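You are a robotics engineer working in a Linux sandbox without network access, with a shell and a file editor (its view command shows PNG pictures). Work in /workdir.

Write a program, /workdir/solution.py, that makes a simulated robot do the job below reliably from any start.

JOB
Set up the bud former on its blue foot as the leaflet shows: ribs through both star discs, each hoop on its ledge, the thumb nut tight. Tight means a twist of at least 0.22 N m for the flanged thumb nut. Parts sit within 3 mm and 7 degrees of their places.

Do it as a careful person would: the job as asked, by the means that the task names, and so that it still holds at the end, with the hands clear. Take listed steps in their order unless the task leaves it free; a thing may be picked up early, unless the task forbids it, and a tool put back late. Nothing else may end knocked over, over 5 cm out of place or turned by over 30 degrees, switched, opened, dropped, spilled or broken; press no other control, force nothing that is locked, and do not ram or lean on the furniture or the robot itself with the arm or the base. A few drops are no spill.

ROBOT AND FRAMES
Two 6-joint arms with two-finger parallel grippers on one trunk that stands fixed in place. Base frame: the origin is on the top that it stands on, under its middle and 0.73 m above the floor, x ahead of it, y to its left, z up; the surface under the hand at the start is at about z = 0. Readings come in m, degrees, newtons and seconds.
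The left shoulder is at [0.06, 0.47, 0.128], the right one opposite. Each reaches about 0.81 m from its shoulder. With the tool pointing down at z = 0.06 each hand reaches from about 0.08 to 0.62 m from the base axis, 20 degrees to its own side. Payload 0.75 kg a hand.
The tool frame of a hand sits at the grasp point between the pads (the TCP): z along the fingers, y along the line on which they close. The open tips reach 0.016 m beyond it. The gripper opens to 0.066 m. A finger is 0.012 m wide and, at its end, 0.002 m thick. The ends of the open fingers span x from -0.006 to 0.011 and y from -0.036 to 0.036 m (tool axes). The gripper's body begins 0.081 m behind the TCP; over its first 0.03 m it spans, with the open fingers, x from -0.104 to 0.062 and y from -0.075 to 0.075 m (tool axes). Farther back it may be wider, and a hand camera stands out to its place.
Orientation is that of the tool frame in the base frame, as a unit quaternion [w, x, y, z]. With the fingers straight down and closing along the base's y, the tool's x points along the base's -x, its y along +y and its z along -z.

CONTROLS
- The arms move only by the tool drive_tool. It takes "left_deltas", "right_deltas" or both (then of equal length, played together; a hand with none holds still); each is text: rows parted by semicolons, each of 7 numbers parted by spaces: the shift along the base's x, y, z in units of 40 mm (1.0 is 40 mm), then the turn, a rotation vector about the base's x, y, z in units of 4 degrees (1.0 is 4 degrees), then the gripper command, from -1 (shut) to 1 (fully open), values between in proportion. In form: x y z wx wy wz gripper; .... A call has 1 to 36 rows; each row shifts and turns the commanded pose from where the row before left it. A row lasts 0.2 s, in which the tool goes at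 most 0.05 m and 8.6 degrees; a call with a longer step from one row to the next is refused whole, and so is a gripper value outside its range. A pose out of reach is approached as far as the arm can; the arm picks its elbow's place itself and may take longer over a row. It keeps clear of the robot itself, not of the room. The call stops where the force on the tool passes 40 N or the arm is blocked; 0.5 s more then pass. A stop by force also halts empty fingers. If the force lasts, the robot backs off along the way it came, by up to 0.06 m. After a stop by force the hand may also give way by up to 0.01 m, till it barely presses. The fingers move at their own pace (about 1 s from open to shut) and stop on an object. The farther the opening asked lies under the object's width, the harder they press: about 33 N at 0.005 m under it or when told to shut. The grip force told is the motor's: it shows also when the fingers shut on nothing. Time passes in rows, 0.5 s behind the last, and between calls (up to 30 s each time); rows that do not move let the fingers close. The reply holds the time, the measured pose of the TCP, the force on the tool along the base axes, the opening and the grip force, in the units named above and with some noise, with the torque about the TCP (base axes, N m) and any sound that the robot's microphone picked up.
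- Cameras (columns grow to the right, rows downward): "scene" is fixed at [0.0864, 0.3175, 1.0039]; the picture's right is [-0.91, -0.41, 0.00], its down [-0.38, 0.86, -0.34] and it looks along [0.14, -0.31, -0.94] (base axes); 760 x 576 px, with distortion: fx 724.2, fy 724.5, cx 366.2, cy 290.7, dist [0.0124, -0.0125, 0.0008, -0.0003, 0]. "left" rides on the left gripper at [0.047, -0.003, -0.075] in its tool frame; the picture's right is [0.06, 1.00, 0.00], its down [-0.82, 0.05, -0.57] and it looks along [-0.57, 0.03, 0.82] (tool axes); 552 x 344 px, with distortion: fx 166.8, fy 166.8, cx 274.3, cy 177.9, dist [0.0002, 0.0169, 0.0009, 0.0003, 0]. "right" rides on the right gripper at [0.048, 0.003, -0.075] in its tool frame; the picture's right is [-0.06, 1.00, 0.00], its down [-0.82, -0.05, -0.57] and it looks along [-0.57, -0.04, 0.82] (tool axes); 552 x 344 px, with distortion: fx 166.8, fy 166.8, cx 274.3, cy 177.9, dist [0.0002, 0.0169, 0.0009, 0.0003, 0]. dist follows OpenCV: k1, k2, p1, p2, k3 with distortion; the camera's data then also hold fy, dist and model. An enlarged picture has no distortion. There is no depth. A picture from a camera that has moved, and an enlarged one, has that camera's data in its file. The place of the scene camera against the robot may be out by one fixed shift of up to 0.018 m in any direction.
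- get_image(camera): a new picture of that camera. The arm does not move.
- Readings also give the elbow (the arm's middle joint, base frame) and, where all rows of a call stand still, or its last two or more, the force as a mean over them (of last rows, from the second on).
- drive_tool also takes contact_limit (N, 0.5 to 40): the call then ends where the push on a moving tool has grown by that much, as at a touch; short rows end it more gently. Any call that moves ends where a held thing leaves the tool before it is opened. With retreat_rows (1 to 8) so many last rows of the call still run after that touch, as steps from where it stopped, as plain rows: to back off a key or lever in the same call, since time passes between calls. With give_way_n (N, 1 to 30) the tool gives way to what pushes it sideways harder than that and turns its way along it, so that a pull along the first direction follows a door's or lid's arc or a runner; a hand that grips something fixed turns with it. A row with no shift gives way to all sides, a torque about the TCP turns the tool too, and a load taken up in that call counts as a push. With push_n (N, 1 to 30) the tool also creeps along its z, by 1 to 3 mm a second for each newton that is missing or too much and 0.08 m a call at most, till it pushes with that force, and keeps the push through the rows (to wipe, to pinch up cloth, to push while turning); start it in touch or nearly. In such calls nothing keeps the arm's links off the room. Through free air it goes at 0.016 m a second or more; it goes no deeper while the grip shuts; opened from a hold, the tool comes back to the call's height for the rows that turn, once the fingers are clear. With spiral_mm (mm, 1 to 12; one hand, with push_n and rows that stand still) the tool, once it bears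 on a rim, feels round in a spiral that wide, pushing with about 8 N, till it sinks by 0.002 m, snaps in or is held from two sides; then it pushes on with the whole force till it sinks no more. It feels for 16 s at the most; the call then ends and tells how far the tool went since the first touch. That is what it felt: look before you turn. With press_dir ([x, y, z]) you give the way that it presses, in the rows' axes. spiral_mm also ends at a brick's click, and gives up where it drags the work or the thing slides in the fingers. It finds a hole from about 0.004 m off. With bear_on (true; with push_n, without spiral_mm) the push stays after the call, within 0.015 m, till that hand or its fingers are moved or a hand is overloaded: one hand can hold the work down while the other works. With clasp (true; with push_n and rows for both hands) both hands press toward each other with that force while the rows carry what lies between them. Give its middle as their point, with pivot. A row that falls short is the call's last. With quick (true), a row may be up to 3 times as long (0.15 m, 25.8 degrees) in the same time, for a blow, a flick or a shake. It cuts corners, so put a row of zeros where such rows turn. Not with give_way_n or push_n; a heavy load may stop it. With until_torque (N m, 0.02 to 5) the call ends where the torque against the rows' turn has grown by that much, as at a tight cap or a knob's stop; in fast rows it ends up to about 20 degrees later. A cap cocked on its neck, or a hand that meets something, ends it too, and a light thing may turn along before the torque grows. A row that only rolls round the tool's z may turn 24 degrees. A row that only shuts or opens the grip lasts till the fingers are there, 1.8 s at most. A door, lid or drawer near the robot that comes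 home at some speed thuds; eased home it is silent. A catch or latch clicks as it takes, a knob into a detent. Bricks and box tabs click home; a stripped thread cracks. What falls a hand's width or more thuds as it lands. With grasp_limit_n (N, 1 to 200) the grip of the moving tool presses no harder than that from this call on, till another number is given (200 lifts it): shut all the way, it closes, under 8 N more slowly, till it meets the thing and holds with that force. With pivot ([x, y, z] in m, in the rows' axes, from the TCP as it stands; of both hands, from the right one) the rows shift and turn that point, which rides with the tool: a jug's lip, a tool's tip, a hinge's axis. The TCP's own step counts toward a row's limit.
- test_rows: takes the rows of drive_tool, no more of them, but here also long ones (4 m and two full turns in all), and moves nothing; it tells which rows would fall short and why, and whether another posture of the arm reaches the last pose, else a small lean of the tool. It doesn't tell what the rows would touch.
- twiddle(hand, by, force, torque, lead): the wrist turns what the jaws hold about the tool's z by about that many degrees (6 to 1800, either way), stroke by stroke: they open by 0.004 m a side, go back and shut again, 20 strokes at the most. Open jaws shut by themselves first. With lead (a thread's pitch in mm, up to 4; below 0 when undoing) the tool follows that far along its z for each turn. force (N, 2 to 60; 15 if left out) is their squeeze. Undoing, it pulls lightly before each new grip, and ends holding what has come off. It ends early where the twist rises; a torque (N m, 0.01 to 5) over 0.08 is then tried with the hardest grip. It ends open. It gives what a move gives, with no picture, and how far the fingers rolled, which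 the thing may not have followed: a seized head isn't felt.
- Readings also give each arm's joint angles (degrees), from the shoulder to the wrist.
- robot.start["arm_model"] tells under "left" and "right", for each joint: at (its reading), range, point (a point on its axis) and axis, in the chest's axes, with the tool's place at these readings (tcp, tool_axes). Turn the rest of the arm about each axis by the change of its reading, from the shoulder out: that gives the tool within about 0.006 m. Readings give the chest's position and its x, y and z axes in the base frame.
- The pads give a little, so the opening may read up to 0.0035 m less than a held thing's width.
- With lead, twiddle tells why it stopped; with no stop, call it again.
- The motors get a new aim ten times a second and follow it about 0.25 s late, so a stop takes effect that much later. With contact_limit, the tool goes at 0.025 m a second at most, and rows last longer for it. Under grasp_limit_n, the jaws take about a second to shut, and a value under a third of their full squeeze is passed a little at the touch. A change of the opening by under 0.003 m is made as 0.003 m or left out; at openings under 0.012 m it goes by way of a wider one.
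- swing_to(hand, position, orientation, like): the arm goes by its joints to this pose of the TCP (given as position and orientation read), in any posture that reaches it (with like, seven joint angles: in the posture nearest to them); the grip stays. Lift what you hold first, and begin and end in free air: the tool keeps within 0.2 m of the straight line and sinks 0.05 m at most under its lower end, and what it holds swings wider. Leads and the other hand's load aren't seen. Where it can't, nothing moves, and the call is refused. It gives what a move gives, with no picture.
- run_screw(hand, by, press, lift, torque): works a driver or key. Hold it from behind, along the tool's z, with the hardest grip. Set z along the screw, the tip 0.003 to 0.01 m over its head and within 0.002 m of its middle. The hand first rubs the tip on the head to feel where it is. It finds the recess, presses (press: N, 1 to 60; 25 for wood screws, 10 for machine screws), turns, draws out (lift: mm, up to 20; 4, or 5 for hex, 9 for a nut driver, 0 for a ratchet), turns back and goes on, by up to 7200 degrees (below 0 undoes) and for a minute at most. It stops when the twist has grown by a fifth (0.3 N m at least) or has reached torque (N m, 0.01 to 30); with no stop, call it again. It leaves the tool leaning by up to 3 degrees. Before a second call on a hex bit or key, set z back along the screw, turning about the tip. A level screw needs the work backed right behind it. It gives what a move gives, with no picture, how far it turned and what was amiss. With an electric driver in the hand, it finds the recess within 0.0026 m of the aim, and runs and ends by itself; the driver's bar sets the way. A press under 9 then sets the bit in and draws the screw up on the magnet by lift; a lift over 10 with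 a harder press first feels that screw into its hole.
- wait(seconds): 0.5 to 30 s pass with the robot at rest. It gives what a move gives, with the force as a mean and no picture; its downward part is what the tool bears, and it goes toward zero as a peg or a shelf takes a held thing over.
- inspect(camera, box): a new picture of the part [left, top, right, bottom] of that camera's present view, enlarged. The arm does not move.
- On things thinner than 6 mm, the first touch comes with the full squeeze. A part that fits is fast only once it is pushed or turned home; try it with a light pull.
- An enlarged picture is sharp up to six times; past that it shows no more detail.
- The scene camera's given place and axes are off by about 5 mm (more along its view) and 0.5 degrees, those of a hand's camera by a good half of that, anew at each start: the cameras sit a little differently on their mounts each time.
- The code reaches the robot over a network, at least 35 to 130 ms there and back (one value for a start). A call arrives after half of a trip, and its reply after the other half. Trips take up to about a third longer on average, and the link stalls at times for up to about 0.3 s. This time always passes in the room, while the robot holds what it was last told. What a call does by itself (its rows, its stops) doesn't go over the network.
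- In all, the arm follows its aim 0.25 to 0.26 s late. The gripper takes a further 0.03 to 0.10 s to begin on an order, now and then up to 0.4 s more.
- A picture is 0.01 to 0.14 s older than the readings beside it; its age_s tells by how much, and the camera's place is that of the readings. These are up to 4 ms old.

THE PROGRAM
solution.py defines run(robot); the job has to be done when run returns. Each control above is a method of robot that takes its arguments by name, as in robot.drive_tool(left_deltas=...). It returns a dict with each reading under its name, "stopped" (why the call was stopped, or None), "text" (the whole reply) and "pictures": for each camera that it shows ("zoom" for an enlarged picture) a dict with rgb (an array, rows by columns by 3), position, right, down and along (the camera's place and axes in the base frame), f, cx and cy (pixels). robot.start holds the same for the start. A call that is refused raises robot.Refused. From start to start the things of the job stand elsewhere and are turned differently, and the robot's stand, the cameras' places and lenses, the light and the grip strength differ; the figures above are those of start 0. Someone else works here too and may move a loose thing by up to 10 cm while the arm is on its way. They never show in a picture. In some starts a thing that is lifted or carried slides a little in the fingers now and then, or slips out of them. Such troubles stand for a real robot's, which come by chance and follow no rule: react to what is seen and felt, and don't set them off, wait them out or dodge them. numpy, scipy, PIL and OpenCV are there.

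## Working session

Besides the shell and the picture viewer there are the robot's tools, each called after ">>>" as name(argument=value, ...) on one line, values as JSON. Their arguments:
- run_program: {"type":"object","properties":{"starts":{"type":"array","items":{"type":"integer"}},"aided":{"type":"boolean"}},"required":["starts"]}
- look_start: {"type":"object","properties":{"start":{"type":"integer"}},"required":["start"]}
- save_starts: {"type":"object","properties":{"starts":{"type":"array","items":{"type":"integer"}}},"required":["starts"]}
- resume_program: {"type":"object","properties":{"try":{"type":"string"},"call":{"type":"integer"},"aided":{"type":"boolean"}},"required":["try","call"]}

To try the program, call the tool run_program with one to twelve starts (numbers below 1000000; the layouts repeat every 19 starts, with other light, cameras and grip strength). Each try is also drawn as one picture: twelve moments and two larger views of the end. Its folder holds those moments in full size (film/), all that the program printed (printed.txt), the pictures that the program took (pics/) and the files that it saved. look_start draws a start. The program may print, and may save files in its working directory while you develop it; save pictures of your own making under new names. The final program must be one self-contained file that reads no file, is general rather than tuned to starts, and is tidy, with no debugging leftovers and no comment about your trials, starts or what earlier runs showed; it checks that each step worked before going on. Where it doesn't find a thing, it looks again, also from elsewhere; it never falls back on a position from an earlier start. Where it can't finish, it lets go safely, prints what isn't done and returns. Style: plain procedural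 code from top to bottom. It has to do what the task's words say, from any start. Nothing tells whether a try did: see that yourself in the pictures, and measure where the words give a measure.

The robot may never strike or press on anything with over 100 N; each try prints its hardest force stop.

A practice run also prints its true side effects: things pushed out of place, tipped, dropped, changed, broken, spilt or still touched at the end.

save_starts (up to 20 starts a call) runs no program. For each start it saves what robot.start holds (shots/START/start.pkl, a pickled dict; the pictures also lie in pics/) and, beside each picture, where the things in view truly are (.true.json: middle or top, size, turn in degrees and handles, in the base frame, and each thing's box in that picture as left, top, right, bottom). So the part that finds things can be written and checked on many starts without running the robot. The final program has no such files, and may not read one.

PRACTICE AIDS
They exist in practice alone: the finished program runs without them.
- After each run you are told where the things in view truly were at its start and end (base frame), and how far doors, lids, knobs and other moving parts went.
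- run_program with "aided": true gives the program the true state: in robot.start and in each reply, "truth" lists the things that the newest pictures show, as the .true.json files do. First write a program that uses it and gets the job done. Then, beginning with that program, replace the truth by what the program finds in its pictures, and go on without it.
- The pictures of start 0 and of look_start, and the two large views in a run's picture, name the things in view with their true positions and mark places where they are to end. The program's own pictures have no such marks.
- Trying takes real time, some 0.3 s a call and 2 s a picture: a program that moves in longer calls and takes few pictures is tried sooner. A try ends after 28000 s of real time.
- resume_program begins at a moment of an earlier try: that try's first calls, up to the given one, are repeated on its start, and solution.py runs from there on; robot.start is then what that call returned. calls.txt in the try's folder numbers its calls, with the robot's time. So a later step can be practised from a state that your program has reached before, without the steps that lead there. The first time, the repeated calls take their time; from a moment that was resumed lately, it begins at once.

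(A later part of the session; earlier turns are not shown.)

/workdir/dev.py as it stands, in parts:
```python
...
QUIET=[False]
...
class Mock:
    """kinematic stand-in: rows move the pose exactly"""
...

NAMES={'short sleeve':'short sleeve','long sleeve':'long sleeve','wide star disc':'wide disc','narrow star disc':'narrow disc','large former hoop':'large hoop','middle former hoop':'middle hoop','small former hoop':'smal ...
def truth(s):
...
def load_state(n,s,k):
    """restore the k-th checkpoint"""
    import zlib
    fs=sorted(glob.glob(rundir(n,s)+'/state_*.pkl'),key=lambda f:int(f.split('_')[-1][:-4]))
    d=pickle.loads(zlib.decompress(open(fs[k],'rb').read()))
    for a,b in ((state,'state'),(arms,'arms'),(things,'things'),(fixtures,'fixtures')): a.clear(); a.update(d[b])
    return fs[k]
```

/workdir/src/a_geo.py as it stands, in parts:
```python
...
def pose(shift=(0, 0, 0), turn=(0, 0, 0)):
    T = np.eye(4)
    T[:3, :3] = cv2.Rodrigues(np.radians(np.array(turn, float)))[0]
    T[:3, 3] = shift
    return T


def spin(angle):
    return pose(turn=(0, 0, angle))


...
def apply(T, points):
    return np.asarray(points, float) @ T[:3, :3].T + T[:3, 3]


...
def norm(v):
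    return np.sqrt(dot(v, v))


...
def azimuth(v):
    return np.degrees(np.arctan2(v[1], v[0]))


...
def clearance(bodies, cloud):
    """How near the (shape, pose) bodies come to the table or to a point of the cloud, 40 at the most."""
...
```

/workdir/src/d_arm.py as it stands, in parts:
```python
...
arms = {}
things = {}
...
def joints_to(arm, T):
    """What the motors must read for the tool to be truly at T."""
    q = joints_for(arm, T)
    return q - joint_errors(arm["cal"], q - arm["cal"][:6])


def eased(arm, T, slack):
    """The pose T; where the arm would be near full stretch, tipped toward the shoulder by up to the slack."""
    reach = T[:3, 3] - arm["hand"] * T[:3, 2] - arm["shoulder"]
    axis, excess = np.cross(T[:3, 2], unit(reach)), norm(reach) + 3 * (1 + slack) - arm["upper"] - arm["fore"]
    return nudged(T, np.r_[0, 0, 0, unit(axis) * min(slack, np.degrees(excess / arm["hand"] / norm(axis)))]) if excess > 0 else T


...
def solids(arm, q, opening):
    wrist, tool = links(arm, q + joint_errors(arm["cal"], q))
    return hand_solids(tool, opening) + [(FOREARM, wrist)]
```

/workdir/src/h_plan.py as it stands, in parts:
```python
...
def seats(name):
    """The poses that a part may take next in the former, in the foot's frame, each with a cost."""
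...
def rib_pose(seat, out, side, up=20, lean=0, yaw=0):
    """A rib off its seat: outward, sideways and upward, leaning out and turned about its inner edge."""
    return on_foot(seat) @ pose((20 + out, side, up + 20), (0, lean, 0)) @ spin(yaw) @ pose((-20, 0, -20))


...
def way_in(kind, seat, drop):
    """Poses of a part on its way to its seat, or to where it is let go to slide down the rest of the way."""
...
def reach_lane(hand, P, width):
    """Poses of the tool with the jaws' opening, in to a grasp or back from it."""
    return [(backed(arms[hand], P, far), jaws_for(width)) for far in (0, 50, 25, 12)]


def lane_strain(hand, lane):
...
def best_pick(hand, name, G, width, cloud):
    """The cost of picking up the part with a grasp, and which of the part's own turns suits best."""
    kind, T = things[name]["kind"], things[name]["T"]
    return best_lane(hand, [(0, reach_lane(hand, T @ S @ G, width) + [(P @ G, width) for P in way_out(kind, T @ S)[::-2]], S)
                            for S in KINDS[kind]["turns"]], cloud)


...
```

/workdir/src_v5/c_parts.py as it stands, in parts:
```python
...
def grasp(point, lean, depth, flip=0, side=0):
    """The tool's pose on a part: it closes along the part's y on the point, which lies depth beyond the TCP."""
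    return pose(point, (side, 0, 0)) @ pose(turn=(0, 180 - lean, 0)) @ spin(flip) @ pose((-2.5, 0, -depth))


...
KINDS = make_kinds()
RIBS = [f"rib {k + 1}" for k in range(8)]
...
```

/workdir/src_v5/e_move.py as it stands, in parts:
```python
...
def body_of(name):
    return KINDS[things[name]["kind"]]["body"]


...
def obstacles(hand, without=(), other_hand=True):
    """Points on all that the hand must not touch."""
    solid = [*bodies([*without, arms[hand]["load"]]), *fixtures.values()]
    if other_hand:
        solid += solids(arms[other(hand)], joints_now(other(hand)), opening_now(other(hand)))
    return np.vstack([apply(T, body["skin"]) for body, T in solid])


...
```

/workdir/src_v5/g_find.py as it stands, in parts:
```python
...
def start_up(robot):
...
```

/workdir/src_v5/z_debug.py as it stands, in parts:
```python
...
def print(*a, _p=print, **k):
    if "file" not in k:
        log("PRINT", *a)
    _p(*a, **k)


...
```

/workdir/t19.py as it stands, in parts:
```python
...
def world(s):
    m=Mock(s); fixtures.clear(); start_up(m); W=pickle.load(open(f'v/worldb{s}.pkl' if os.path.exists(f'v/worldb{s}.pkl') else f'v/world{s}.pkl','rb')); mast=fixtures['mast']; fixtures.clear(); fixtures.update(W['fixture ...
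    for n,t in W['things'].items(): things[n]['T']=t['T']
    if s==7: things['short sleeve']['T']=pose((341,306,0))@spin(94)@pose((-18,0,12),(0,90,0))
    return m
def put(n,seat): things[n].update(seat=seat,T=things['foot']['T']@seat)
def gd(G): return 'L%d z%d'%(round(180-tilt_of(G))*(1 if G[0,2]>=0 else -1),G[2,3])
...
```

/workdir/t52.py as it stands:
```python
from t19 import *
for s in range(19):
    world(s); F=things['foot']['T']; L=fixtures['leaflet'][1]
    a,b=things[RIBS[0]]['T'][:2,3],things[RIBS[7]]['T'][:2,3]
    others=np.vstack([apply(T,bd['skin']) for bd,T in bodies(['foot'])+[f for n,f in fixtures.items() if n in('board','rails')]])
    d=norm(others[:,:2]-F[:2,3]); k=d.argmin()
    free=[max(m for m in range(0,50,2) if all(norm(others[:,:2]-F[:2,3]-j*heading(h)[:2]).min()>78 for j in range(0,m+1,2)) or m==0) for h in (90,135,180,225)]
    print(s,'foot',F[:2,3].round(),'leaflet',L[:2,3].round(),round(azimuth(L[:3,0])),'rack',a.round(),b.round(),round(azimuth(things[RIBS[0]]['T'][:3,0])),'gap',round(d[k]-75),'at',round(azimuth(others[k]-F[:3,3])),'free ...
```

```bash
cd /workdir && python3 - <<'E'
from dev import *
QUIET[0]=True
start_up(Mock(13)); load_state(29,146,0)
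pickle.dump(dict(things=dict(things),fixtures=dict(fixtures)),open('v/worldb13.pkl','wb'))
E
sed -i 's/range(19)/range(13,19)/' t52.py; python3 t52.py
cat > t53.py <<'E'
from t19 import *
# first rib, 0 deg socket: clearance of the lane with yaw at different entry heights
for s in map(int,sys.argv[1:]):
    world(s); F=things['foot']['T']; print('layout',s,F[:2,3].round())
    for n in ['short sleeve','wide disc','long sleeve','narrow disc']: put(n,seats(n)[0][1])
    for a in (0,45):
      seat=pose((0,0,16))@spin(a)
      for h in arms:
        cl=obstacles(h,[RIBS[0]],False); arm=arms[h]
        for c,w,G in KINDS['rib']['grasps'][:-12]:
            way=[(eased(arm,T@G,0 if k else 4),6) for k,T in enumerate(way_in('rib',seat,0))]
            lane=reach_lane(h,way[-1][0],6)+way; st=lane_strain(h,lane)
            if st==np.inf: continue
            base=min(clearance(solids(arm,joints_to(arm,T),g),cl) for T,g in lane)
            if base<0: continue
            row=[]
            for up in (20,34):
                for out,yaw in ((20.5,10),(8.5,5)):
                    row.append('/'.join('%.0f'%min(clearance(solids(arm,joints_to(arm,rib_pose(seat,out+o,way*ac,up,4,way*yaw)@G),6),cl) for o,ac in ((4,-2),(-4.5,3))) for way in (1,-1)))
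                row.append('b%d'%min(joints_to(arm,rib_pose(seat,24.5,0,up,4,yaw)@G)[2] for yaw in (10,-10)))
            p=apply(G,(2.5,0,8))
            print('  ',a,h[0],'(%d,%d)'%(round(p[0]),round(p[2])),gd(G).split()[0],'f',int(G[1,1]<0),'strain %.1f clear %.1f'%(st,base),row,'pick %.1f'%min(best_pick(h,n,G,w,obstacles(h,[n],False))[0] for n in RIBS[::7]))
E
python3 t53.py 18 8 10
```

```text
13 foot [314. -29.] leaflet [522. -92.] 0 rack [226. 171.] [476. 137.] -98 gap 21 at -174 free [36, 32, 16, 24]
14 foot [319. -30.] leaflet [517. -74.] 0 rack [169. 149.] [419. 177.] -84 gap 44 at -172 free [44, 48, 42, 48]
15 foot [321. -28.] leaflet [523. -47.] 0 rack [215. 181.] [467. 170.] -93 gap 44 at 4 free [48, 48, 48, 48]
16 foot [372. -33.] leaflet [578.  22.] 0 rack [245. 148.] [497. 152.] -89 gap 36 at 97 free [32, 46, 48, 48]
17 foot [317. -33.] leaflet [525. -34.] 0 rack [189. 171.] [441. 179.] -88 gap 49 at 30 free [48, 48, 48, 48]
18 foot [380. -27.] leaflet [593. -27.] 2 rack [275. 186.] [527. 182.] -91 gap 17 at 6 free [48, 48, 48, 48]
layout 18 [380. -27.]
   0 l (28,126) L40 f 0 strain 2.8 clear 1.5 ['13/16', '10/10', 'b0', '25/29', '21/21', 'b0'] pick 0.4
   0 l (28,126) L40 f 1 strain 2.8 clear 1.0 ['9/10', '5/4', 'b0', '20/22', '16/16', 'b0'] pick 0.4
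   0 l (33,113) L40 f 0 strain 2.8 clear 0.6 ['4/4', '3/3', 'b0', '15/17', '14/14', 'b0'] pick 0.8
   0 l (33,113) L40 f 1 strain 2.8 clear 0.3 ['1/1', '-0/-0', 'b0', '11/12', '7/7', 'b0'] pick 0.8
   0 l (29,126) L50 f 0 strain 1.4 clear 1.8 ['7/7', '6/5', 'b15', '21/21', '17/17', 'b6'] pick 0.4
   0 l (29,126) L50 f 1 strain 1.2 clear 1.1 ['2/2', '1/1', 'b17', '15/15', '11/11', 'b11'] pick 0.4
   0 l (29,126) L65 f 0 strain 0.6 clear 1.5 ['-5/-5', '-1/-1', 'b32', '6/6', '8/8', 'b30'] pick 0.5
   0 l (29,126) L65 f 1 strain 0.6 clear 1.3 ['-6/-6', '-1/-1', 'b33', '2/2', '3/3', 'b31'] pick 0.5
   0 r (28,126) L20 f 0 strain 2.7 clear 3.5 ['28/28', '21/21', 'b4', '38/38', '27/27', 'b0'] pick inf
   0 r (28,126) L20 f 1 strain 2.8 clear 2.5 ['25/25', '15/15', 'b11', '33/33', '23/23', 'b0'] pick inf
   0 r (28,126) L30 f 0 strain 1.1 clear 3.2 ['24/24', '16/16', 'b28', '34/34', '24/24', 'b23'] pick inf
   0 r (28,126) L30 f 1 strain 0.9 clear 1.3 ['18/18', '10/10', 'b29', '28/28', '20/20', 'b25'] pick inf
   0 r (28,126) L40 f 0 strain 0.4 clear 1.5 ['16/16', '10/10', 'b39', '29/29', '21/21', 'b36'] pick inf
   0 r (28,126) L40 f 1 strain 0.4 clear 1.0 ['10/10', '5/4', 'b40', '22/22', '16/16', 'b37'] pick inf
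   0 r (33,113) L20 f 0 strain 2.7 clear 0.4 ['23/23', '16/16', 'b12', '32/32', '25/25', 'b0'] pick inf
   0 r (33,113) L20 f 1 strain 2.8 clear 0.4 ['18/18', '10/10', 'b16', '28/28', '19/19', 'b6'] pick inf
   0 r (33,113) L40 f 0 strain 0.4 clear 0.6 ['4/4', '3/3', 'b41', '17/17', '14/14', 'b38'] pick inf
   0 r (33,113) L40 f 1 strain 0.3 clear 0.3 ['1/1', '-0/-0', 'b42', '12/12', '7/7', 'b39'] pick inf
   0 r (29,126) L50 f 0 strain 0.3 clear 1.8 ['7/7', '6/5', 'b47', '21/21', '17/17', 'b45'] pick inf
   0 r (29,126) L50 f 1 strain 0.3 clear 1.1 ['2/2', '1/1', 'b48', '15/15', '11/11', 'b46'] pick inf
   0 r (29,126) L65 f 0 strain 0.5 clear 1.5 ['-5/-5', '-1/-1', 'b56', '6/6', '8/8', 'b55'] pick inf
   0 r (29,126) L65 f 1 strain 0.5 clear 1.3 ['-6/-6', '-1/-1', 'b57', '2/2', '3/3', 'b55'] pick inf
   45 l (28,126) L-60 f 1 strain 9.6 clear 8.7 ['12/9', '16/11', 'b0', '19/16', '26/19', 'b0'] pick inf
   45 l (33,113) L-60 f 1 strain 7.2 clear 0.8 ['-2/2', '4/2', 'b0', '11/9', '15/11', 'b0'] pick inf
   45 l (49,84) L-40 f 1 strain 9.5 clear 5.1 ['8/6', '13/12', 'b0', '12/14', '18/13', 'b0'] pick inf
   45 l (55,68) L-30 f 1 strain 8.5 clear 4.8 ['8/7', '16/19', 'b0', '12/15', '20/19', 'b0'] pick 1.7
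   45 r (28,126) L20 f 0 strain 3.6 clear 3.5 ['28/28', '21/21', 'b13', '38/38', '27/27', 'b0'] pick inf
   45 r (28,126) L30 f 0 strain 0.6 clear 3.2 ['24/24', '16/16', 'b41', '34/34', '25/24', 'b38'] pick inf
   45 r (28,126) L40 f 0 strain 0.3 clear 2.0 ['16/16', '11/11', 'b56', '29/29', '21/21', 'b54'] pick inf
   45 r (33,113) L20 f 0 strain 3.2 clear 0.3 ['24/23', '16/16', 'b16', '32/32', '25/25', 'b5'] pick inf
   45 r (33,113) L40 f 0 strain 0.3 clear 0.6 ['4/4', '3/3', 'b57', '17/17', '14/14', 'b55'] pick inf
   45 r (29,126) L50 f 0 strain 0.8 clear 0.2 ['7/7', '6/5', 'b68', '21/21', '17/17', 'b66'] pick inf
   45 r (29,126) L50 f 1 strain 1.1 clear 0.2 ['2/2', '1/1', 'b69', '15/15', '11/11', 'b67'] pick inf
layout 8 [323. -32.]
   0 l (28,126) L30 f 0 strain 2.7 clear 3.2 ['24/24', '16/16', 'b0', '32/34', '24/24', 'b0'] pick 0.2
   0 l (28,126) L30 f 1 strain 2.8 clear 1.3 ['18/18', '10/10', 'b0', '27/28', '20/20', 'b0'] pick 0.2
   0 l (28,126) L40 f 0 strain 1.3 clear 1.5 ['16/16', '10/10', 'b19', '29/29', '21/21', 'b13'] pick 0.3
   0 l (28,126) L40 f 1 strain 1.1 clear 1.0 ['10/10', '5/4', 'b21', '22/22', '16/16', 'b16'] pick 0.3
   0 l (33,113) L20 f 1 strain 8.5 clear 0.4 ['16/18', '10/10', 'b0', '23/28', '18/19', 'b0'] pick 0.7
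   0 l (33,113) L40 f 0 strain 1.1 clear 0.6 ['4/4', '3/3', 'b23', '17/17', '14/14', 'b18'] pick 0.7
   0 l (33,113) L40 f 1 strain 0.9 clear 0.3 ['1/1', '-0/-0', 'b25', '12/12', '7/7', 'b20'] pick 0.7
   0 l (29,126) L50 f 0 strain 0.6 clear 1.8 ['7/7', '6/5', 'b30', '21/21', '17/17', 'b27'] pick 0.4
   0 l (29,126) L50 f 1 strain 0.6 clear 1.1 ['2/2', '1/1', 'b31', '15/15', '11/11', 'b28'] pick 0.4
   0 l (29,126) L65 f 0 strain 0.5 clear 1.5 ['-5/-5', '-1/-1', 'b40', '6/6', '8/8', 'b38'] pick 0.6
   0 l (29,126) L65 f 1 strain 0.5 clear 1.3 ['-6/-6', '-1/-1', 'b41', '2/2', '3/3', 'b39'] pick 0.6
   0 r (28,126) L0 f 0 strain 5.2 clear 11.6 ['34/34', '28/28', 'b5', '39/40', '29/29', 'b0'] pick inf
   0 r (28,126) L0 f 1 strain 3.8 clear 5.3 ['34/34', '24/24', 'b12', '39/39', '28/28', 'b0'] pick inf
   0 r (28,126) L10 f 0 strain 2.4 clear 6.0 ['30/30', '25/25', 'b27', '40/40', '29/29', 'b22'] pick inf
   0 r (28,126) L10 f 1 strain 1.9 clear 3.2 ['30/30', '20/20', 'b29', '37/37', '26/26', 'b24'] pick inf
   0 r (28,126) L20 f 0 strain 0.6 clear 3.5 ['28/28', '21/21', 'b38', '38/38', '27/27', 'b34'] pick inf
   0 r (28,126) L20 f 1 strain 0.5 clear 2.5 ['25/25', '15/15', 'b39', '33/33', '23/23', 'b35'] pick inf
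   0 r (28,126) L30 f 0 strain 0.3 clear 3.2 ['24/24', '16/16', 'b46', '34/34', '24/24', 'b43'] pick inf
   0 r (28,126) L30 f 1 strain 0.2 clear 1.3 ['18/18', '10/10', 'b47', '28/28', '20/20', 'b44'] pick inf
   0 r (28,126) L40 f 0 strain 0.2 clear 1.5 ['16/16', '10/10', 'b52', '29/29', '21/21', 'b50'] pick inf
   0 r (28,126) L40 f 1 strain 0.2 clear 1.0 ['10/10', '5/4', 'b53', '22/22', '16/16', 'b51'] pick inf
   0 r (33,113) L0 f 0 strain 3.7 clear 1.0 ['21/21', '21/21', 'b11', '35/35', '32/32', 'b0'] pick inf
   0 r (33,113) L0 f 1 strain 2.9 clear 1.0 ['22/22', '21/21', 'b16', '35/35', '28/28', 'b5'] pick inf
   0 r (33,113) L10 f 0 strain 1.8 clear 0.5 ['23/23', '18/18', 'b30', '31/31', '29/29', 'b26'] pick inf
   0 r (33,113) L10 f 1 strain 1.5 clear 0.5 ['25/25', '18/18', 'b32', '31/31', '24/24', 'b28'] pick inf
   0 r (33,113) L20 f 0 strain 0.5 clear 0.4 ['23/23', '16/16', 'b40', '32/32', '25/25', 'b37'] pick inf
   0 r (33,113) L20 f 1 strain 0.5 clear 0.4 ['18/18', '10/10', 'b41', '28/28', '19/19', 'b38'] pick inf
   0 r (33,113) L40 f 0 strain 0.2 clear 0.6 ['4/4', '3/3', 'b54', '17/17', '14/14', 'b52'] pick inf
   0 r (33,113) L40 f 1 strain 0.2 clear 0.3 ['1/1', '-0/-0', 'b55', '12/12', '7/7', 'b53'] pick inf
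   0 r (41,100) L0 f 0 strain 3.4 clear 0.9 ['24/24', '13/13', 'b11', '26/26', '22/22', 'b0'] pick inf
   0 r (41,100) L10 f 0 strain 1.7 clear 0.2 ['26/26', '15/15', 'b32', '30/30', '19/19', 'b28'] pick inf
   0 r (49,84) L0 f 0 strain 2.9 clear 5.5 ['29/29', '18/18', 'b12', '31/31', '19/19', 'b0'] pick inf
   0 r (49,84) L0 f 1 strain 2.8 clear 1.2 ['27/27', '15/15', 'b17', '31/31', '19/19', 'b9'] pick inf
   0 r (49,84) L10 f 0 strain 1.5 clear 0.8 ['19/19', '16/16', 'b34', '32/32', '20/20', 'b31'] pick inf
   0 r (29,126) L50 f 0 strain 0.3 clear 1.8 ['7/7', '6/5', 'b58', '21/21', '17/17', 'b56'] pick inf
   0 r (29,126) L50 f 1 strain 0.3 clear 1.1 ['2/2', '1/1', 'b59', '15/15', '11/11', 'b57'] pick inf
   0 r (29,126) L65 f 0 strain 0.5 clear 1.5 ['-5/-5', '-1/-1', 'b65', '6/6', '8/8', 'b63'] pick inf
   0 r (29,126) L65 f 1 strain 0.4 clear 1.3 ['-6/-6', '-1/-1', 'b65', '2/2', '3/3', 'b64'] pick inf
   45 l (28,126) L-60 f 1 strain 0.9 clear 5.9 ['-3/12', '2/13', 'b24', '9/19', '13/19', 'b21'] pick inf
   45 l (28,126) L-50 f 1 strain 1.0 clear 10.2 ['13/19', '19/20', 'b22', '19/26', '23/23', 'b18'] pick inf
   45 l (28,126) L-40 f 0 strain 1.4 clear 1.6 ['-8/25', '-5/15', 'b21', '3/29', '2/20', 'b16'] pick inf
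   45 l (28,126) L-40 f 1 strain 1.5 clear 9.8 ['20/29', '20/20', 'b21', '33/33', '22/22', 'b15'] pick inf
   45 l (28,126) L-30 f 0 strain 2.2 clear 10.3 ['12/30', '9/21', 'b19', '23/31', '22/22', 'b13'] pick 0.9
   45 l (28,126) L-30 f 1 strain 2.2 clear 9.9 ['33/33', '22/22', 'b19', '34/34', '24/24', 'b12'] pick inf
   45 l (28,126) L-20 f 0 strain 3.0 clear 11.0 ['33/32', '23/23', 'b18', '32/32', '24/24', 'b9'] pick 0.4
   45 l (28,126) L-20 f 1 strain 3.3 clear 11.0 ['36/36', '25/25', 'b17', '36/35', '25/25', 'b9'] pick 8.9
   45 l (28,126) L-10 f 0 strain 7.8 clear 12.8 ['36/36', '26/25', 'b16', '37/37', '25/25', 'b5'] pick 0.2
   45 l (28,126) L-10 f 1 strain 9.5 clear 11.0 ['36/36', '26/26', 'b16', '39/39', '27/27', 'b4'] pick 2.5
   45 l (33,113) L-60 f 1 strain 0.8 clear 0.8 ['-12/5', '-5/3', 'b25', '-3/15', '2/11', 'b23'] pick inf
   45 l (33,113) L-50 f 1 strain 0.9 clear 0.5 ['1/15', '7/14', 'b24', '12/21', '17/20', 'b21'] pick inf
   45 l (33,113) L-40 f 0 strain 1.1 clear 0.1 ['-11/22', '-7/15', 'b24', '-4/26', '-3/17', 'b19'] pick inf
   45 l (33,113) L-40 f 1 strain 1.1 clear 0.2 ['13/24', '19/19', 'b23', '19/26', '23/23', 'b19'] pick inf
   45 l (33,113) L-20 f 0 strain 2.1 clear 0.5 ['23/27', '20/22', 'b22', '36/36', '26/26', 'b16'] pick 0.5
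   45 l (33,113) L-20 f 1 strain 2.1 clear 0.5 ['27/27', '22/22', 'b22', '39/39', '29/28', 'b16'] pick 7.0
   45 l (33,113) L-10 f 0 strain 4.2 clear 0.9 ['24/24', '22/22', 'b21', '38/38', '30/29', 'b15'] pick 0.4
   45 l (33,113) L-10 f 1 strain 4.5 clear 0.9 ['24/24', '22/22', 'b21', '38/38', '30/30', 'b15'] pick 2.5
   45 l (41,100) L-40 f 1 strain 0.9 clear 0.3 ['2/19', '8/12', 'b25', '11/24', '18/19', 'b22'] pick inf
   45 l (41,100) L-20 f 0 strain 2.2 clear 0.9 ['13/19', '9/12', 'b25', '26/30', '22/25', 'b21'] pick 0.7
   45 l (41,100) L-20 f 1 strain 2.1 clear 0.6 ['21/21', '12/12', 'b25', '30/30', '25/25', 'b21'] pick 8.0
   45 l (41,100) L-10 f 0 strain 2.3 clear 1.6 ['22/22', '10/10', 'b25', '27/27', '24/24', 'b20'] pick 1.0
   45 l (41,100) L0 f 0 strain 4.5 clear 0.9 ['24/24', '13/13', 'b25', '26/26', '22/22', 'b20'] pick 2.2
   45 l (49,84) L-40 f 1 strain 0.8 clear 3.1 ['-10/2', '-2/3', 'b27', '-3/12', '4/12', 'b24'] pick inf
   45 l (49,84) L-30 f 0 strain 0.9 clear 0.3 ['-12/11', '-5/11', 'b28', '-2/20', '-3/16', 'b24'] pick 1.0
   45 l (49,84) L-30 f 1 strain 1.0 clear 7.0 ['1/16', '8/12', 'b28', '9/24', '16/16', 'b24'] pick inf
   45 l (49,84) L-20 f 0 strain 1.4 clear 5.9 ['1/24', '-1/16', 'b28', '14/25', '10/15', 'b25'] pick 1.0
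   45 l (49,84) L-20 f 1 strain 1.5 clear 8.5 ['14/25', '17/17', 'b28', '21/27', '16/16', 'b25'] pick 8.3
   45 l (49,84) L-10 f 0 strain 2.1 clear 9.3 ['19/29', '16/18', 'b29', '29/29', '17/17', 'b25'] pick 1.6
   45 l (49,84) L-10 f 1 strain 2.1 clear 4.7 ['25/28', '17/17', 'b29', '30/30', '18/18', 'b25'] pick inf
   45 l (49,84) L0 f 0 strain 2.6 clear 5.5 ['29/29', '18/18', 'b29', '31/31', '19/19', 'b26'] pick inf
   45 l (49,84) L0 f 1 strain 2.8 clear 1.2 ['27/27', '15/15', 'b29', '31/31', '19/19', 'b26'] pick inf
   45 l (49,84) L10 f 0 strain 4.6 clear 0.8 ['19/19', '16/16', 'b29', '32/32', '20/20', 'b25'] pick inf
   45 l (55,68) L-30 f 1 strain 0.8 clear 3.8 ['-9/3', '-0/1', 'b30', '-3/11', '4/10', 'b27'] pick inf
   45 l (55,68) L-20 f 0 strain 1.0 clear 1.6 ['-10/12', '-5/8', 'b31', '1/19', '-2/18', 'b28'] pick 1.0
   45 l (55,68) L-20 f 1 strain 1.0 clear 10.3 ['3/12', '11/10', 'b31', '9/23', '17/18', 'b28'] pick 8.8
   45 l (55,68) L-10 f 0 strain 1.6 clear 3.1 ['4/19', '2/18', 'b32', '17/29', '15/22', 'b29'] pick inf
   45 l (55,68) L-10 f 1 strain 1.7 clear 3.1 ['15/19', '20/20', 'b32', '22/29', '21/21', 'b29'] pick inf
   45 r (28,126) L10 f 0 strain 4.5 clear 6.0 ['30/30', '25/25', 'b13', '40/40', '29/29', 'b0'] pick inf
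   45 r (28,126) L20 f 0 strain 0.8 clear 3.5 ['28/28', '21/21', 'b39', '38/38', '27/27', 'b36'] pick inf
   45 r (28,126) L30 f 0 strain 0.2 clear 3.2 ['24/24', '16/16', 'b55', '34/34', '25/24', 'b52'] pick inf
   45 r (28,126) L30 f 1 strain 1.1 clear 1.3 ['18/18', '10/10', 'b57', '28/28', '20/20', 'b54'] pick inf
   45 r (28,126) L40 f 0 strain 0.3 clear 2.0 ['16/16', '11/11', 'b67', '29/29', '21/21', 'b65'] pick inf
   45 r (33,113) L10 f 0 strain 3.8 clear 0.2 ['23/23', '18/18', 'b15', '31/31', '29/29', 'b4'] pick inf
   45 r (33,113) L20 f 0 strain 0.7 clear 0.3 ['24/23', '16/16', 'b41', '32/32', '25/25', 'b37'] pick inf
   45 r (33,113) L40 f 0 strain 0.3 clear 0.6 ['4/4', '3/3', 'b68', '17/17', '14/14', 'b66'] pick inf
   45 r (33,113) L40 f 1 strain 0.8 clear 0.3 ['1/1', '-0/-0', 'b69', '12/12', '7/7', 'b67'] pick inf
   45 r (49,84) L10 f 0 strain 4.9 clear 0.8 ['19/19', '16/16', 'b14', '32/32', '20/20', 'b0'] pick inf
   45 r (29,126) L50 f 0 strain 0.8 clear 0.2 ['7/7', '6/5', 'b77', '21/21', '17/17', 'b75'] pick inf
   45 r (29,126) L50 f 1 strain 0.9 clear 0.2 ['2/2', '1/1', 'b78', '15/15', '11/11', 'b76'] pick inf
   45 r (29,126) L65 f 0 strain 1.8 clear 0.3 ['-5/-5', '-1/-1', 'b89', '6/6', '8/8', 'b87'] pick inf
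   45 r (29,126) L65 f 1 strain 1.8 clear 0.3 ['-5/-6', '-1/-1', 'b90', '2/2', '3/3', 'b88'] pick inf
layout 10 [365.  21.]
   0 l (28,126) L20 f 0 strain 2.7 clear 3.5 ['28/28', '21/21', 'b12', '38/38', '27/27', 'b0'] pick 0.2
   0 l (28,126) L20 f 1 strain 2.8 clear 2.5 ['25/25', '15/15', 'b16', '33/33', '23/23', 'b3'] pick 0.2
   0 l (28,126) L30 f 0 strain 0.9 clear 3.2 ['24/24', '16/16', 'b29', '34/34', '24/24', 'b25'] pick 0.3
   0 l (28,126) L30 f 1 strain 0.8 clear 1.3 ['18/18', '10/10', 'b31', '28/28', '20/20', 'b27'] pick 0.3
   0 l (28,126) L40 f 0 strain 0.4 clear 1.5 ['16/16', '10/10', 'b40', '29/29', '21/21', 'b37'] pick 0.4
   0 l (28,126) L40 f 1 strain 0.3 clear 1.0 ['10/10', '5/4', 'b41', '22/22', '16/16', 'b38'] pick 0.4
   0 l (33,113) L20 f 0 strain 2.7 clear 0.4 ['23/23', '16/16', 'b17', '32/32', '25/25', 'b9'] pick 0.7
   0 l (33,113) L20 f 1 strain 2.8 clear 0.4 ['18/18', '10/10', 'b20', '28/28', '19/19', 'b13'] pick 0.7
   0 l (33,113) L40 f 0 strain 0.3 clear 0.6 ['4/4', '3/3', 'b41', '17/17', '14/14', 'b39'] pick 0.8
   0 l (33,113) L40 f 1 strain 0.3 clear 0.3 ['1/1', '-0/-0', 'b43', '12/12', '7/7', 'b40'] pick 0.8
   0 l (29,126) L50 f 0 strain 0.3 clear 1.8 ['7/7', '6/5', 'b47', '21/21', '17/17', 'b45'] pick 0.4
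   0 l (29,126) L50 f 1 strain 0.3 clear 1.1 ['2/2', '1/1', 'b48', '15/15', '11/11', 'b46'] pick 0.4
   0 l (29,126) L65 f 0 strain 0.5 clear 1.5 ['-5/-5', '-1/-1', 'b56', '6/6', '8/8', 'b54'] pick 0.5
   0 l (29,126) L65 f 1 strain 0.5 clear 1.3 ['-6/-6', '-1/-1', 'b56', '2/2', '3/3', 'b55'] pick 0.5
   0 r (28,126) L30 f 0 strain 4.4 clear 3.2 ['24/21', '16/16', 'b0', '34/28', '24/24', 'b0'] pick inf
   0 r (28,126) L30 f 1 strain 3.3 clear 1.3 ['18/16', '10/10', 'b0', '28/24', '20/20', 'b0'] pick inf
   0 r (28,126) L40 f 0 strain 2.2 clear 1.5 ['16/16', '10/10', 'b11', '29/29', '21/21', 'b0'] pick inf
   0 r (28,126) L40 f 1 strain 1.8 clear 1.0 ['10/10', '5/4', 'b14', '22/22', '16/16', 'b2'] pick inf
   0 r (33,113) L40 f 0 strain 1.8 clear 0.6 ['4/4', '3/3', 'b16', '17/17', '14/14', 'b8'] pick inf
   0 r (33,113) L40 f 1 strain 1.5 clear 0.3 ['1/1', '-0/-0', 'b19', '12/12', '7/7', 'b12'] pick inf
   0 r (29,126) L50 f 0 strain 0.7 clear 1.8 ['7/7', '6/5', 'b27', '21/21', '17/17', 'b23'] pick inf
   0 r (29,126) L50 f 1 strain 0.7 clear 1.1 ['2/2', '1/1', 'b28', '15/15', '11/11', 'b25'] pick inf
   0 r (29,126) L65 f 0 strain 0.5 clear 1.5 ['-5/-5', '-1/-1', 'b39', '6/6', '8/8', 'b37'] pick inf
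   0 r (29,126) L65 f 1 strain 0.5 clear 1.3 ['-6/-6', '-1/-1', 'b40', '2/2', '3/3', 'b38'] pick inf
   45 l (28,126) L-50 f 1 strain 1.1 clear 6.1 ['9/17', '16/16', 'b21', '16/22', '22/23', 'b17'] pick inf
   45 l (28,126) L-40 f 1 strain 1.4 clear 9.8 ['17/22', '20/20', 'b22', '33/33', '22/22', 'b17'] pick 1.5
   45 l (28,126) L-30 f 0 strain 1.8 clear 6.9 ['8/9', '9/12', 'b23', '18/18', '22/19', 'b18'] pick 0.6
   45 l (28,126) L-30 f 1 strain 1.9 clear 9.9 ['33/33', '22/22', 'b23', '34/34', '24/24', 'b18'] pick 0.9
   45 l (28,126) L-20 f 0 strain 2.2 clear 11.0 ['29/31', '23/23', 'b24', '32/32', '24/24', 'b19'] pick 0.3
   45 l (28,126) L-20 f 1 strain 2.2 clear 11.0 ['36/36', '25/25', 'b25', '36/36', '25/25', 'b19'] pick 0.6
   45 l (28,126) L-10 f 0 strain 2.1 clear 12.8 ['36/36', '26/25', 'b26', '37/37', '25/25', 'b21'] pick 0.2
   45 l (28,126) L-10 f 1 strain 2.1 clear 11.0 ['36/36', '26/26', 'b27', '39/39', '27/27', 'b21'] pick 0.4
   45 l (28,126) L0 f 0 strain 3.1 clear 11.7 ['34/34', '27/27', 'b28', '40/40', '29/29', 'b24'] pick 0.1
   45 l (28,126) L0 f 1 strain 3.3 clear 5.3 ['34/34', '24/24', 'b29', '39/39', '28/28', 'b24'] pick 0.3
   45 l (28,126) L10 f 0 strain 4.5 clear 6.0 ['30/30', '25/25', 'b24', '40/40', '29/29', 'b18'] pick 0.1
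   45 l (28,126) L10 f 1 strain 4.5 clear 3.2 ['31/30', '20/20', 'b23', '37/37', '26/26', 'b17'] pick 0.2
   45 l (28,126) L20 f 0 strain 6.8 clear 3.5 ['28/28', '21/21', 'b16', '38/38', '27/27', 'b5'] pick 0.2
   45 l (28,126) L20 f 1 strain 7.3 clear 2.9 ['25/25', '15/15', 'b15', '33/33', '24/24', 'b0'] pick 0.2
   45 l (33,113) L-50 f 1 strain 1.0 clear 0.5 ['-0/8', '5/10', 'b23', '8/18', '16/15', 'b19'] pick inf
   45 l (33,113) L-40 f 1 strain 1.1 clear 0.2 ['9/19', '16/18', 'b24', '17/22', '23/23', 'b20'] pick 1.5
   45 l (33,113) L-20 f 0 strain 1.8 clear 0.5 ['17/17', '17/17', 'b28', '28/32', '26/26', 'b23'] pick 0.5
   45 l (33,113) L-20 f 1 strain 1.9 clear 0.5 ['27/27', '22/22', 'b28', '39/39', '29/28', 'b24'] pick 0.8
   45 l (33,113) L-10 f 0 strain 2.1 clear 0.9 ['24/24', '22/22', 'b30', '38/38', '30/29', 'b25'] pick 0.4
   45 l (33,113) L-10 f 1 strain 2.1 clear 0.9 ['24/24', '22/22', 'b30', '38/38', '30/30', 'b26'] pick 0.7
   45 l (33,113) L0 f 0 strain 2.1 clear 1.0 ['21/21', '21/21', 'b32', '35/35', '31/31', 'b28'] pick 0.4
   45 l (33,113) L0 f 1 strain 2.1 clear 1.0 ['22/22', '21/21', 'b32', '35/35', '28/28', 'b28'] pick 0.6
   45 l (33,113) L10 f 0 strain 2.9 clear 0.2 ['23/23', '18/18', 'b29', '31/31', '29/29', 'b25'] pick 0.5
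   45 l (33,113) L10 f 1 strain 3.0 clear 0.2 ['25/25', '18/18', 'b29', '31/31', '24/24', 'b24'] pick 0.6
   45 l (33,113) L20 f 0 strain 4.6 clear 0.3 ['24/23', '16/16', 'b23', '32/32', '25/25', 'b17'] pick 0.7
   45 l (33,113) L20 f 1 strain 4.6 clear 0.3 ['19/18', '11/10', 'b22', '29/28', '19/19', 'b16'] pick 0.7
   45 l (33,113) L40 f 0 strain 9.8 clear 0.6 ['4/4', '3/3', 'b0', '16/17', '14/14', 'b0'] pick 0.8
   45 l (33,113) L40 f 1 strain 10.5 clear 0.3 ['2/1', '-0/-0', 'b0', '11/12', '7/7', 'b0'] pick 0.8
   45 l (41,100) L-40 f 1 strain 0.9 clear 0.3 ['1/10', '7/10', 'b25', '10/20', '15/15', 'b22'] pick 1.5
   45 l (41,100) L-20 f 0 strain 1.3 clear 0.9 ['7/9', '7/6', 'b30', '17/20', '17/17', 'b26'] pick 0.6
   45 l (41,100) L-20 f 1 strain 1.3 clear 0.6 ['21/21', '12/12', 'b30', '30/30', '25/25', 'b26'] pick 1.2
   45 l (41,100) L-10 f 0 strain 1.7 clear 1.6 ['22/22', '10/10', 'b32', '27/27', '24/24', 'b28'] pick 1.0
   45 l (41,100) L0 f 0 strain 2.1 clear 0.9 ['24/24', '13/13', 'b34', '26/26', '22/22', 'b31'] pick 2.2
   45 l (49,84) L-30 f 1 strain 0.8 clear 5.7 ['-0/11', '7/9', 'b30', '8/19', '15/14', 'b26'] pick 1.2
   45 l (49,84) L-20 f 1 strain 0.9 clear 8.5 ['12/22', '17/17', 'b32', '21/25', '16/16', 'b29'] pick 1.6
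   45 l (49,84) L-10 f 0 strain 1.1 clear 6.7 ['13/15', '13/13', 'b35', '24/25', '17/17', 'b32'] pick 1.5
   45 l (49,84) L-10 f 1 strain 1.1 clear 4.7 ['24/25', '17/17', 'b35', '30/30', '18/18', 'b32'] pick inf
   45 l (49,84) L0 f 0 strain 1.4 clear 5.5 ['29/29', '18/18', 'b37', '31/31', '19/19', 'b34'] pick inf
   45 l (49,84) L0 f 1 strain 1.5 clear 1.2 ['27/27', '15/15', 'b38', '31/31', '19/19', 'b35'] pick inf
   45 l (49,84) L10 f 0 strain 2.1 clear 0.8 ['19/19', '16/16', 'b39', '32/32', '20/20', 'b36'] pick inf
   45 l (55,68) L-20 f 1 strain 0.7 clear 5.2 ['2/11', '10/9', 'b35', '9/21', '16/14', 'b32'] pick 3.0
   45 l (55,68) L-10 f 1 strain 0.8 clear 3.1 ['11/19', '20/17', 'b38', '21/25', '21/21', 'b35'] pick inf
   45 r (28,126) L30 f 0 strain 2.7 clear 3.2 ['24/24', '16/16', 'b19', '34/34', '25/24', 'b12'] pick inf
   45 r (28,126) L40 f 0 strain 0.5 clear 2.0 ['16/16', '11/11', 'b42', '29/29', '21/21', 'b40'] pick inf
   45 r (33,113) L40 f 0 strain 0.5 clear 0.6 ['4/4', '3/3', 'b43', '17/17', '14/14', 'b40'] pick inf
   45 r (33,113) L40 f 1 strain 1.4 clear 0.3 ['1/1', '-0/-0', 'b45', '12/12', '7/7', 'b43'] pick inf
   45 r (29,126) L50 f 0 strain 0.6 clear 0.2 ['7/7', '6/5', 'b56', '21/21', '17/17', 'b54'] pick inf
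   45 r (29,126) L50 f 1 strain 0.8 clear 0.2 ['2/2', '1/1', 'b58', '15/15', '11/11', 'b56'] pick inf
```

```bash
cd /workdir && cat > t54.py <<'E'
from t19 import *
for s in map(int,sys.argv[1:]):
    world(s); F=things['foot']['T']; print('layout',s,F[:2,3].round())
    for n in ['short sleeve','wide disc','long sleeve','narrow disc']: put(n,seats(n)[0][1])
    for a,nb in ((0,()),(0,(45,)),(0,(-45,)),(45,()),(45,(0,)),(45,(0,90)),(-45,(0,)),(-45,(0,45,-90))):
      seat=pose((0,0,16))@spin(a); out=[]
      for h in arms:
        cl=np.vstack([obstacles(h,[RIBS[0]],False)]+[apply(F@pose((0,0,16))@spin(b),body_of(RIBS[0])['skin']) for b in nb]); arm=arms[h]; rows=[]
        for c,w,G in KINDS['rib']['grasps'][:-12]:
            way=[(eased(arm,T@G,0 if k else 4),6) for k,T in enumerate(way_in('rib',seat,0))]
            lane=reach_lane(h,way[-1][0],6)+way; st=lane_strain(h,lane)
            if st==np.inf: continue
            base=min(clearance(solids(arm,joints_to(arm,T),g),cl) for T,g in lane)
            p=apply(G,(2.5,0,8))
            if base>-1.5: rows.append((c+st+4*np.exp(-base/3),'%s%d,%s f%d s%.1f c%.1f'%(h[0],round(p[2]),gd(G).split()[0],int(G[1,1]<0),st,base)))
        out+=['%.1f %s'%r for r in sorted(rows)[:2]]
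      print('  ',a,nb,' | '.join(out))
E
python3 t54.py 18 16 9
```

```text
layout 18 [380. -27.]
   0 () 5.1 l126,L65 f0 s0.6 c1.5 | 5.2 l126,L65 f1 s0.6 c1.3 | 4.3 r126,L30 f0 s1.1 c3.2 | 4.5 r126,L50 f0 s0.3 c1.8
   0 (45,) 
   0 (-45,) 
   45 () 9.6 l68,L-30 f1 s8.5 c4.8 | 11.0 l84,L-40 f1 s9.5 c5.1 | 3.9 r126,L30 f0 s0.6 c3.2 | 4.4 r126,L40 f0 s0.3 c2.0
   45 (0,) 9.6 l68,L-30 f1 s8.5 c4.8 | 11.0 l84,L-40 f1 s9.5 c5.1
   45 (0, 90) 9.6 l68,L-30 f1 s8.5 c4.8 | 11.0 l84,L-40 f1 s9.5 c5.1
   -45 (0,) 1.2 r68,L-20 f0 s1.0 c12.9 | 1.3 r68,L-20 f1 s1.0 c9.7
   -45 (0, 45, -90) 1.2 r68,L-20 f0 s1.0 c12.9 | 1.3 r68,L-20 f1 s1.0 c9.5
layout 16 [372. -33.]
   0 () 5.1 l126,L65 f0 s0.7 c1.5 | 5.2 l126,L65 f1 s0.6 c1.3 | 3.9 r126,L30 f0 s0.6 c3.2 | 4.5 r126,L50 f0 s0.3 c1.8
   0 (45,) 
   0 (-45,) 
   45 () 12.5 l126,L-60 f1 s7.1 c0.4 | 14.5 l113,L-50 f1 s9.7 c0.5 | 3.6 r126,L30 f0 s0.4 c3.2 | 4.4 r126,L40 f0 s0.3 c2.0
   45 (0,) 12.5 l126,L-60 f1 s7.1 c0.4 | 14.5 l113,L-50 f1 s9.7 c0.5
   45 (0, 90) 12.5 l126,L-60 f1 s7.1 c0.4 | 14.5 l113,L-50 f1 s9.7 c0.5
   -45 (0,) 0.7 r68,L-20 f0 s0.6 c12.9 | 0.9 r68,L-20 f1 s0.6 c9.7
   -45 (0, 45, -90) 0.7 r68,L-20 f0 s0.6 c12.9 | 0.9 r68,L-20 f1 s0.6 c9.5
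layout 9 [369. -33.]
   0 () 5.1 l126,L65 f0 s0.7 c1.5 | 5.2 l126,L65 f1 s0.6 c1.3 | 3.8 r126,L30 f0 s0.6 c3.2 | 4.5 r126,L50 f0 s0.3 c1.8
   0 (45,) 
   0 (-45,) 
   45 () 7.3 l126,L-60 f1 s5.3 c10.7 | 7.4 l126,L-60 f0 s5.0 c5.9 | 3.6 r126,L30 f0 s0.4 c3.2 | 4.4 r126,L40 f0 s0.3 c2.0
   45 (0,) 8.1 l126,L-60 f0 s5.0 c3.2 | 8.4 l68,L-20 f0 s8.1 c8.9
   45 (0, 90) 8.3 l126,L-60 f0 s5.0 c2.9 | 8.4 l68,L-20 f0 s8.1 c8.9
   -45 (0,) 0.7 r68,L-20 f0 s0.6 c12.9 | 0.8 r68,L-20 f1 s0.6 c9.7
   -45 (0, 45, -90) 0.7 r68,L-20 f0 s0.6 c12.9 | 0.8 r68,L-20 f1 s0.6 c9.5
```

```bash
cd /workdir && grep -E "PLAN rib|PLACE rib|SET rib|HANDOVER|CHECKPOINT" runs/029_start149/log.txt | cut -c1-130 | head -44; cat > t55.py <<'E'
from dev import *
QUIET[0]=True
for r,s,k in ((29,149,4),(29,149,6),(29,149,11),(29,136,6),(29,142,6),(29,151,4)):
    start_up(Mock(s%19)); load_state(r,s,k); arm=arms['left']; F=things['foot']['T']
    print(s,k,'foot',F[:3,3],azimuth(F[:3,0]).round(1),'cal',arm['cal'][:6],arm['cal'][12:],'shoulder',arm['shoulder'],arm['upper']+arm['fore'],arm['hand'])
    seat=pose((0,0,16))@spin(45+90*round(-azimuth(F[:3,0])/90))
    for p,l in (((55,68),-30),((55,68),-50),((60,45),-40),((28,126),-60)):
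        G=grasp((p[0],0,p[1]),l,8,180); ws=[T@G for T in way_in('rib',seat,0)]
        print('    ',p,l,[int(norm(T[:3,3]-arm['hand']*T[:3,2]-arm['shoulder'])) for T in ws],[int(joints_to(arm,T)[2]) for T in ws])
E
python3 t55.py
```

```text
 151.8  211 CHECKPOINT survey 72
 259.7  310 CHECKPOINT ['wide disc'] 112
 323.6  390 CHECKPOINT ['long sleeve'] 142
 387.0  468 CHECKPOINT ['narrow disc'] 173
 431.3  511 CHECKPOINT ['rib'] 196
 431.3  512 PLAN rib 8 5.63 ('left', 6, 65, array([ 22.81,   0.  , 131.65]))
 449.0  528 PLACE rib 8 left drop 0 -0.44
 577.5  726 SET rib 8 0.85 [ 0.64  2.06  0.03  1.27 -0.32 -0.46]
 577.5  726 CHECKPOINT ['rib'] 276
 577.5  727 PLAN rib 7 7.45 ('right', 6, 50, array([53.52, -0.  , 91.06]))
 603.0  748 PLACE rib 7 right drop 0 -46.21
 654.9  833 SET rib 7 0.9 [-0.53 -0.59 -0.22 -0.11 -0.02 -0.02]
 654.9  833 CHECKPOINT ['rib'] 316
 654.9  835 PLAN rib 6 10.97 ('left', 6, 10, array([52.85,  0.  , 91.44]))
 679.3  857 PLACE rib 6 left drop 0 88.23
 729.1  951 SET rib 6 0.92 [ 0.56  0.29 -0.01 -0.07 -0.07  0.2 ]
 729.1  951 CHECKPOINT ['rib'] 353
 729.1  952 PLAN rib 5 10.31 ('right', 6, 50, array([ 32.52,  -0.  , 133.06]))
 758.4  982 PLACE rib 5 right drop 0 177.23
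 803.5 1073 SET rib 5 0.86 [ 0.27  1.52  0.61  0.28 -0.09  0.67]
 803.5 1073 CHECKPOINT ['rib'] 391
 803.5 1074 PLAN rib 4 10.13 ('left', 6, 20, array([49.39, -0.  , 92.37]))
 834.6 1107 PLACE rib 4 left drop 0 132.74
 887.4 1204 SET rib 4 0.8 [-0.03  0.3  -0.06  0.26  0.04 -0.11]
 887.4 1204 CHECKPOINT ['rib'] 433
 887.4 1205 PLAN rib 3 9.74 ('right', 6, 40, array([ 31.23,  -0.  , 133.74]))
 915.5 1240 PLACE rib 3 right drop 0 -92.68
 962.9 1340 SET rib 3 0.87 [ 0.67  0.13  0.48  0.   -0.37 -0.09]
 962.9 1340 CHECKPOINT ['rib'] 471
 962.9 1341 PLAN rib 2 7.8 ('right', 6, 30, array([56.83, -0.  , 76.18]))
 988.1 1369 PLACE rib 2 right drop 0 -137.47
1035.6 1459 SET rib 2 0.91 [-0.17 -0.18  0.24 -0.18  0.21 -0.03]
1035.6 1459 CHECKPOINT ['rib'] 509
1035.6 1476 PLAN rib 1 45.31 ('left', 6, 0, array([ 30.5,   0. , 134. ]))
1077.2 1517 HANDOVER rib 1 left 32.25 [427.49 -26.34 215.87]
1126.7 1585 HANDOVER rib 1 right 31.73 [229.48 -26.82 155.85]
1163.4 1637 HANDOVER rib 1 left 32.26 [ 404.91 -134.78  206.24]
1209.0 1698 HANDOVER rib 1 right 31.48 [220.49 -45.46 149.27]
1257.8 1762 HANDOVER rib 1 left 33.08 [ 412.14 -182.68  150.07]
1300.5 1819 HANDOVER rib 1 right 32.58 [318.82 -76.27 151.34]
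1336.1 1867 HANDOVER rib 1 left 31.9 [316.32 -63.1  233.24]
1375.0 1917 HANDOVER rib 1 right 32.19 [252.27 -61.09 172.7 ]
1427.4 1984 HANDOVER rib 1 left 32.27 [ 337.65 -151.27  134.98]
1468.0 2039 HANDOVER rib 1 right 31.77 [ 236.98 -215.89  127.49]
149 4 foot [372.12 -31.36   0.64] -0.4 cal [-0.52 -0.09  0.51  0.18 -2.38  3.99] [-0.01 -0.06 -0.03  0.05] shoulder [ 60.1 469.9 127.8] 605.8112009757485 199.71447118323698
     (55, 68) -30 [599, 596, 597, 592] [16, 20, 18, 23]
     (55, 68) -50 [598, 592, 592, 588] [17, 23, 23, 26]
     (60, 45) -40 [594, 589, 590, 586] [21, 25, 25, 28]
     (28, 126) -60 [602, 597, 597, 593] [11, 18, 18, 22]
149 6 foot [375.15 -32.91   0.4 ] -1.8 cal [-0.52 -0.09  0.51  0.18 -2.38  3.99] [-0.01 -0.06 -0.03  0.05] shoulder [ 60.1 469.9 127.8] 605.8112009757485 199.71447118323698
     (55, 68) -30 [607, 604, 605, 600] [0, 7, 5, 15]
     (55, 68) -50 [608, 601, 601, 597] [0, 12, 13, 18]
     (60, 45) -40 [604, 598, 598, 595] [7, 17, 17, 21]
     (28, 126) -60 [612, 606, 606, 602] [0, 0, 0, 12]
149 11 foot [374.17 -32.98   0.98] -2.7 cal [-0.52 -0.09  0.51  0.18 -2.38  3.99] [-0.01 -0.06 -0.03  0.05] shoulder [ 60.1 469.9 127.8] 605.8112009757485 199.71447118323698
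     (55, 68) -30 [610, 605, 606, 601] [0, 0, 0, 13]
     (55, 68) -50 [610, 604, 603, 600] [0, 8, 9, 15]
     (60, 45) -40 [606, 600, 600, 597] [0, 14, 14, 19]
     (28, 126) -60 [615, 608, 608, 604] [0, 0, 0, 8]
136 6 foot [372.24 -27.43   0.37] 0.8 cal [ 0.67 -0.27  0.04 -1.13  0.3  -1.36] [0.11 0.06 0.2  0.37] shoulder [ 60.1 470.1 128. ] 605.8945007595232 199.71281881742095
     (55, 68) -30 [593, 591, 592, 587] [22, 25, 23, 27]
     (55, 68) -50 [591, 586, 586, 583] [24, 29, 28, 31]
     (60, 45) -40 [588, 584, 584, 581] [27, 30, 30, 32]
     (28, 126) -60 [596, 591, 592, 587] [20, 24, 24, 28]
142 6 foot [372.02 -32.26   0.69] -0.4 cal [ 1.02 -0.34  0.54 -3.29 -0.9   0.65] [-0.03 -0.17  0.07 -0.16] shoulder [ 60.  470.1 127.9] 605.9063678549464 199.7092386445855
     (55, 68) -30 [600, 597, 598, 593] [15, 19, 17, 22]
     (55, 68) -50 [599, 593, 593, 589] [16, 23, 23, 26]
     (60, 45) -40 [595, 590, 591, 587] [20, 25, 24, 27]
     (28, 126) -60 [603, 598, 598, 594] [9, 18, 17, 22]
151 4 foot [380.21 -27.33  -0.39] -0.7 cal [-1.17  0.31 -0.05  4.   -2.95 -2.19] [ 0.01  0.23 -0.04 -0.06] shoulder [ 59.9 470.1 127.8] 605.9859471657965 199.71264356569918
     (55, 68) -30 [603, 600, 601, 596] [9, 15, 14, 20]
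     (55, 68) -50 [603, 597, 597, 593] [9, 18, 19, 22]
     (60, 45) -40 [600, 594, 594, 591] [15, 21, 21, 25]
     (28, 126) -60 [608, 602, 602, 597] [0, 12, 12, 18]
```

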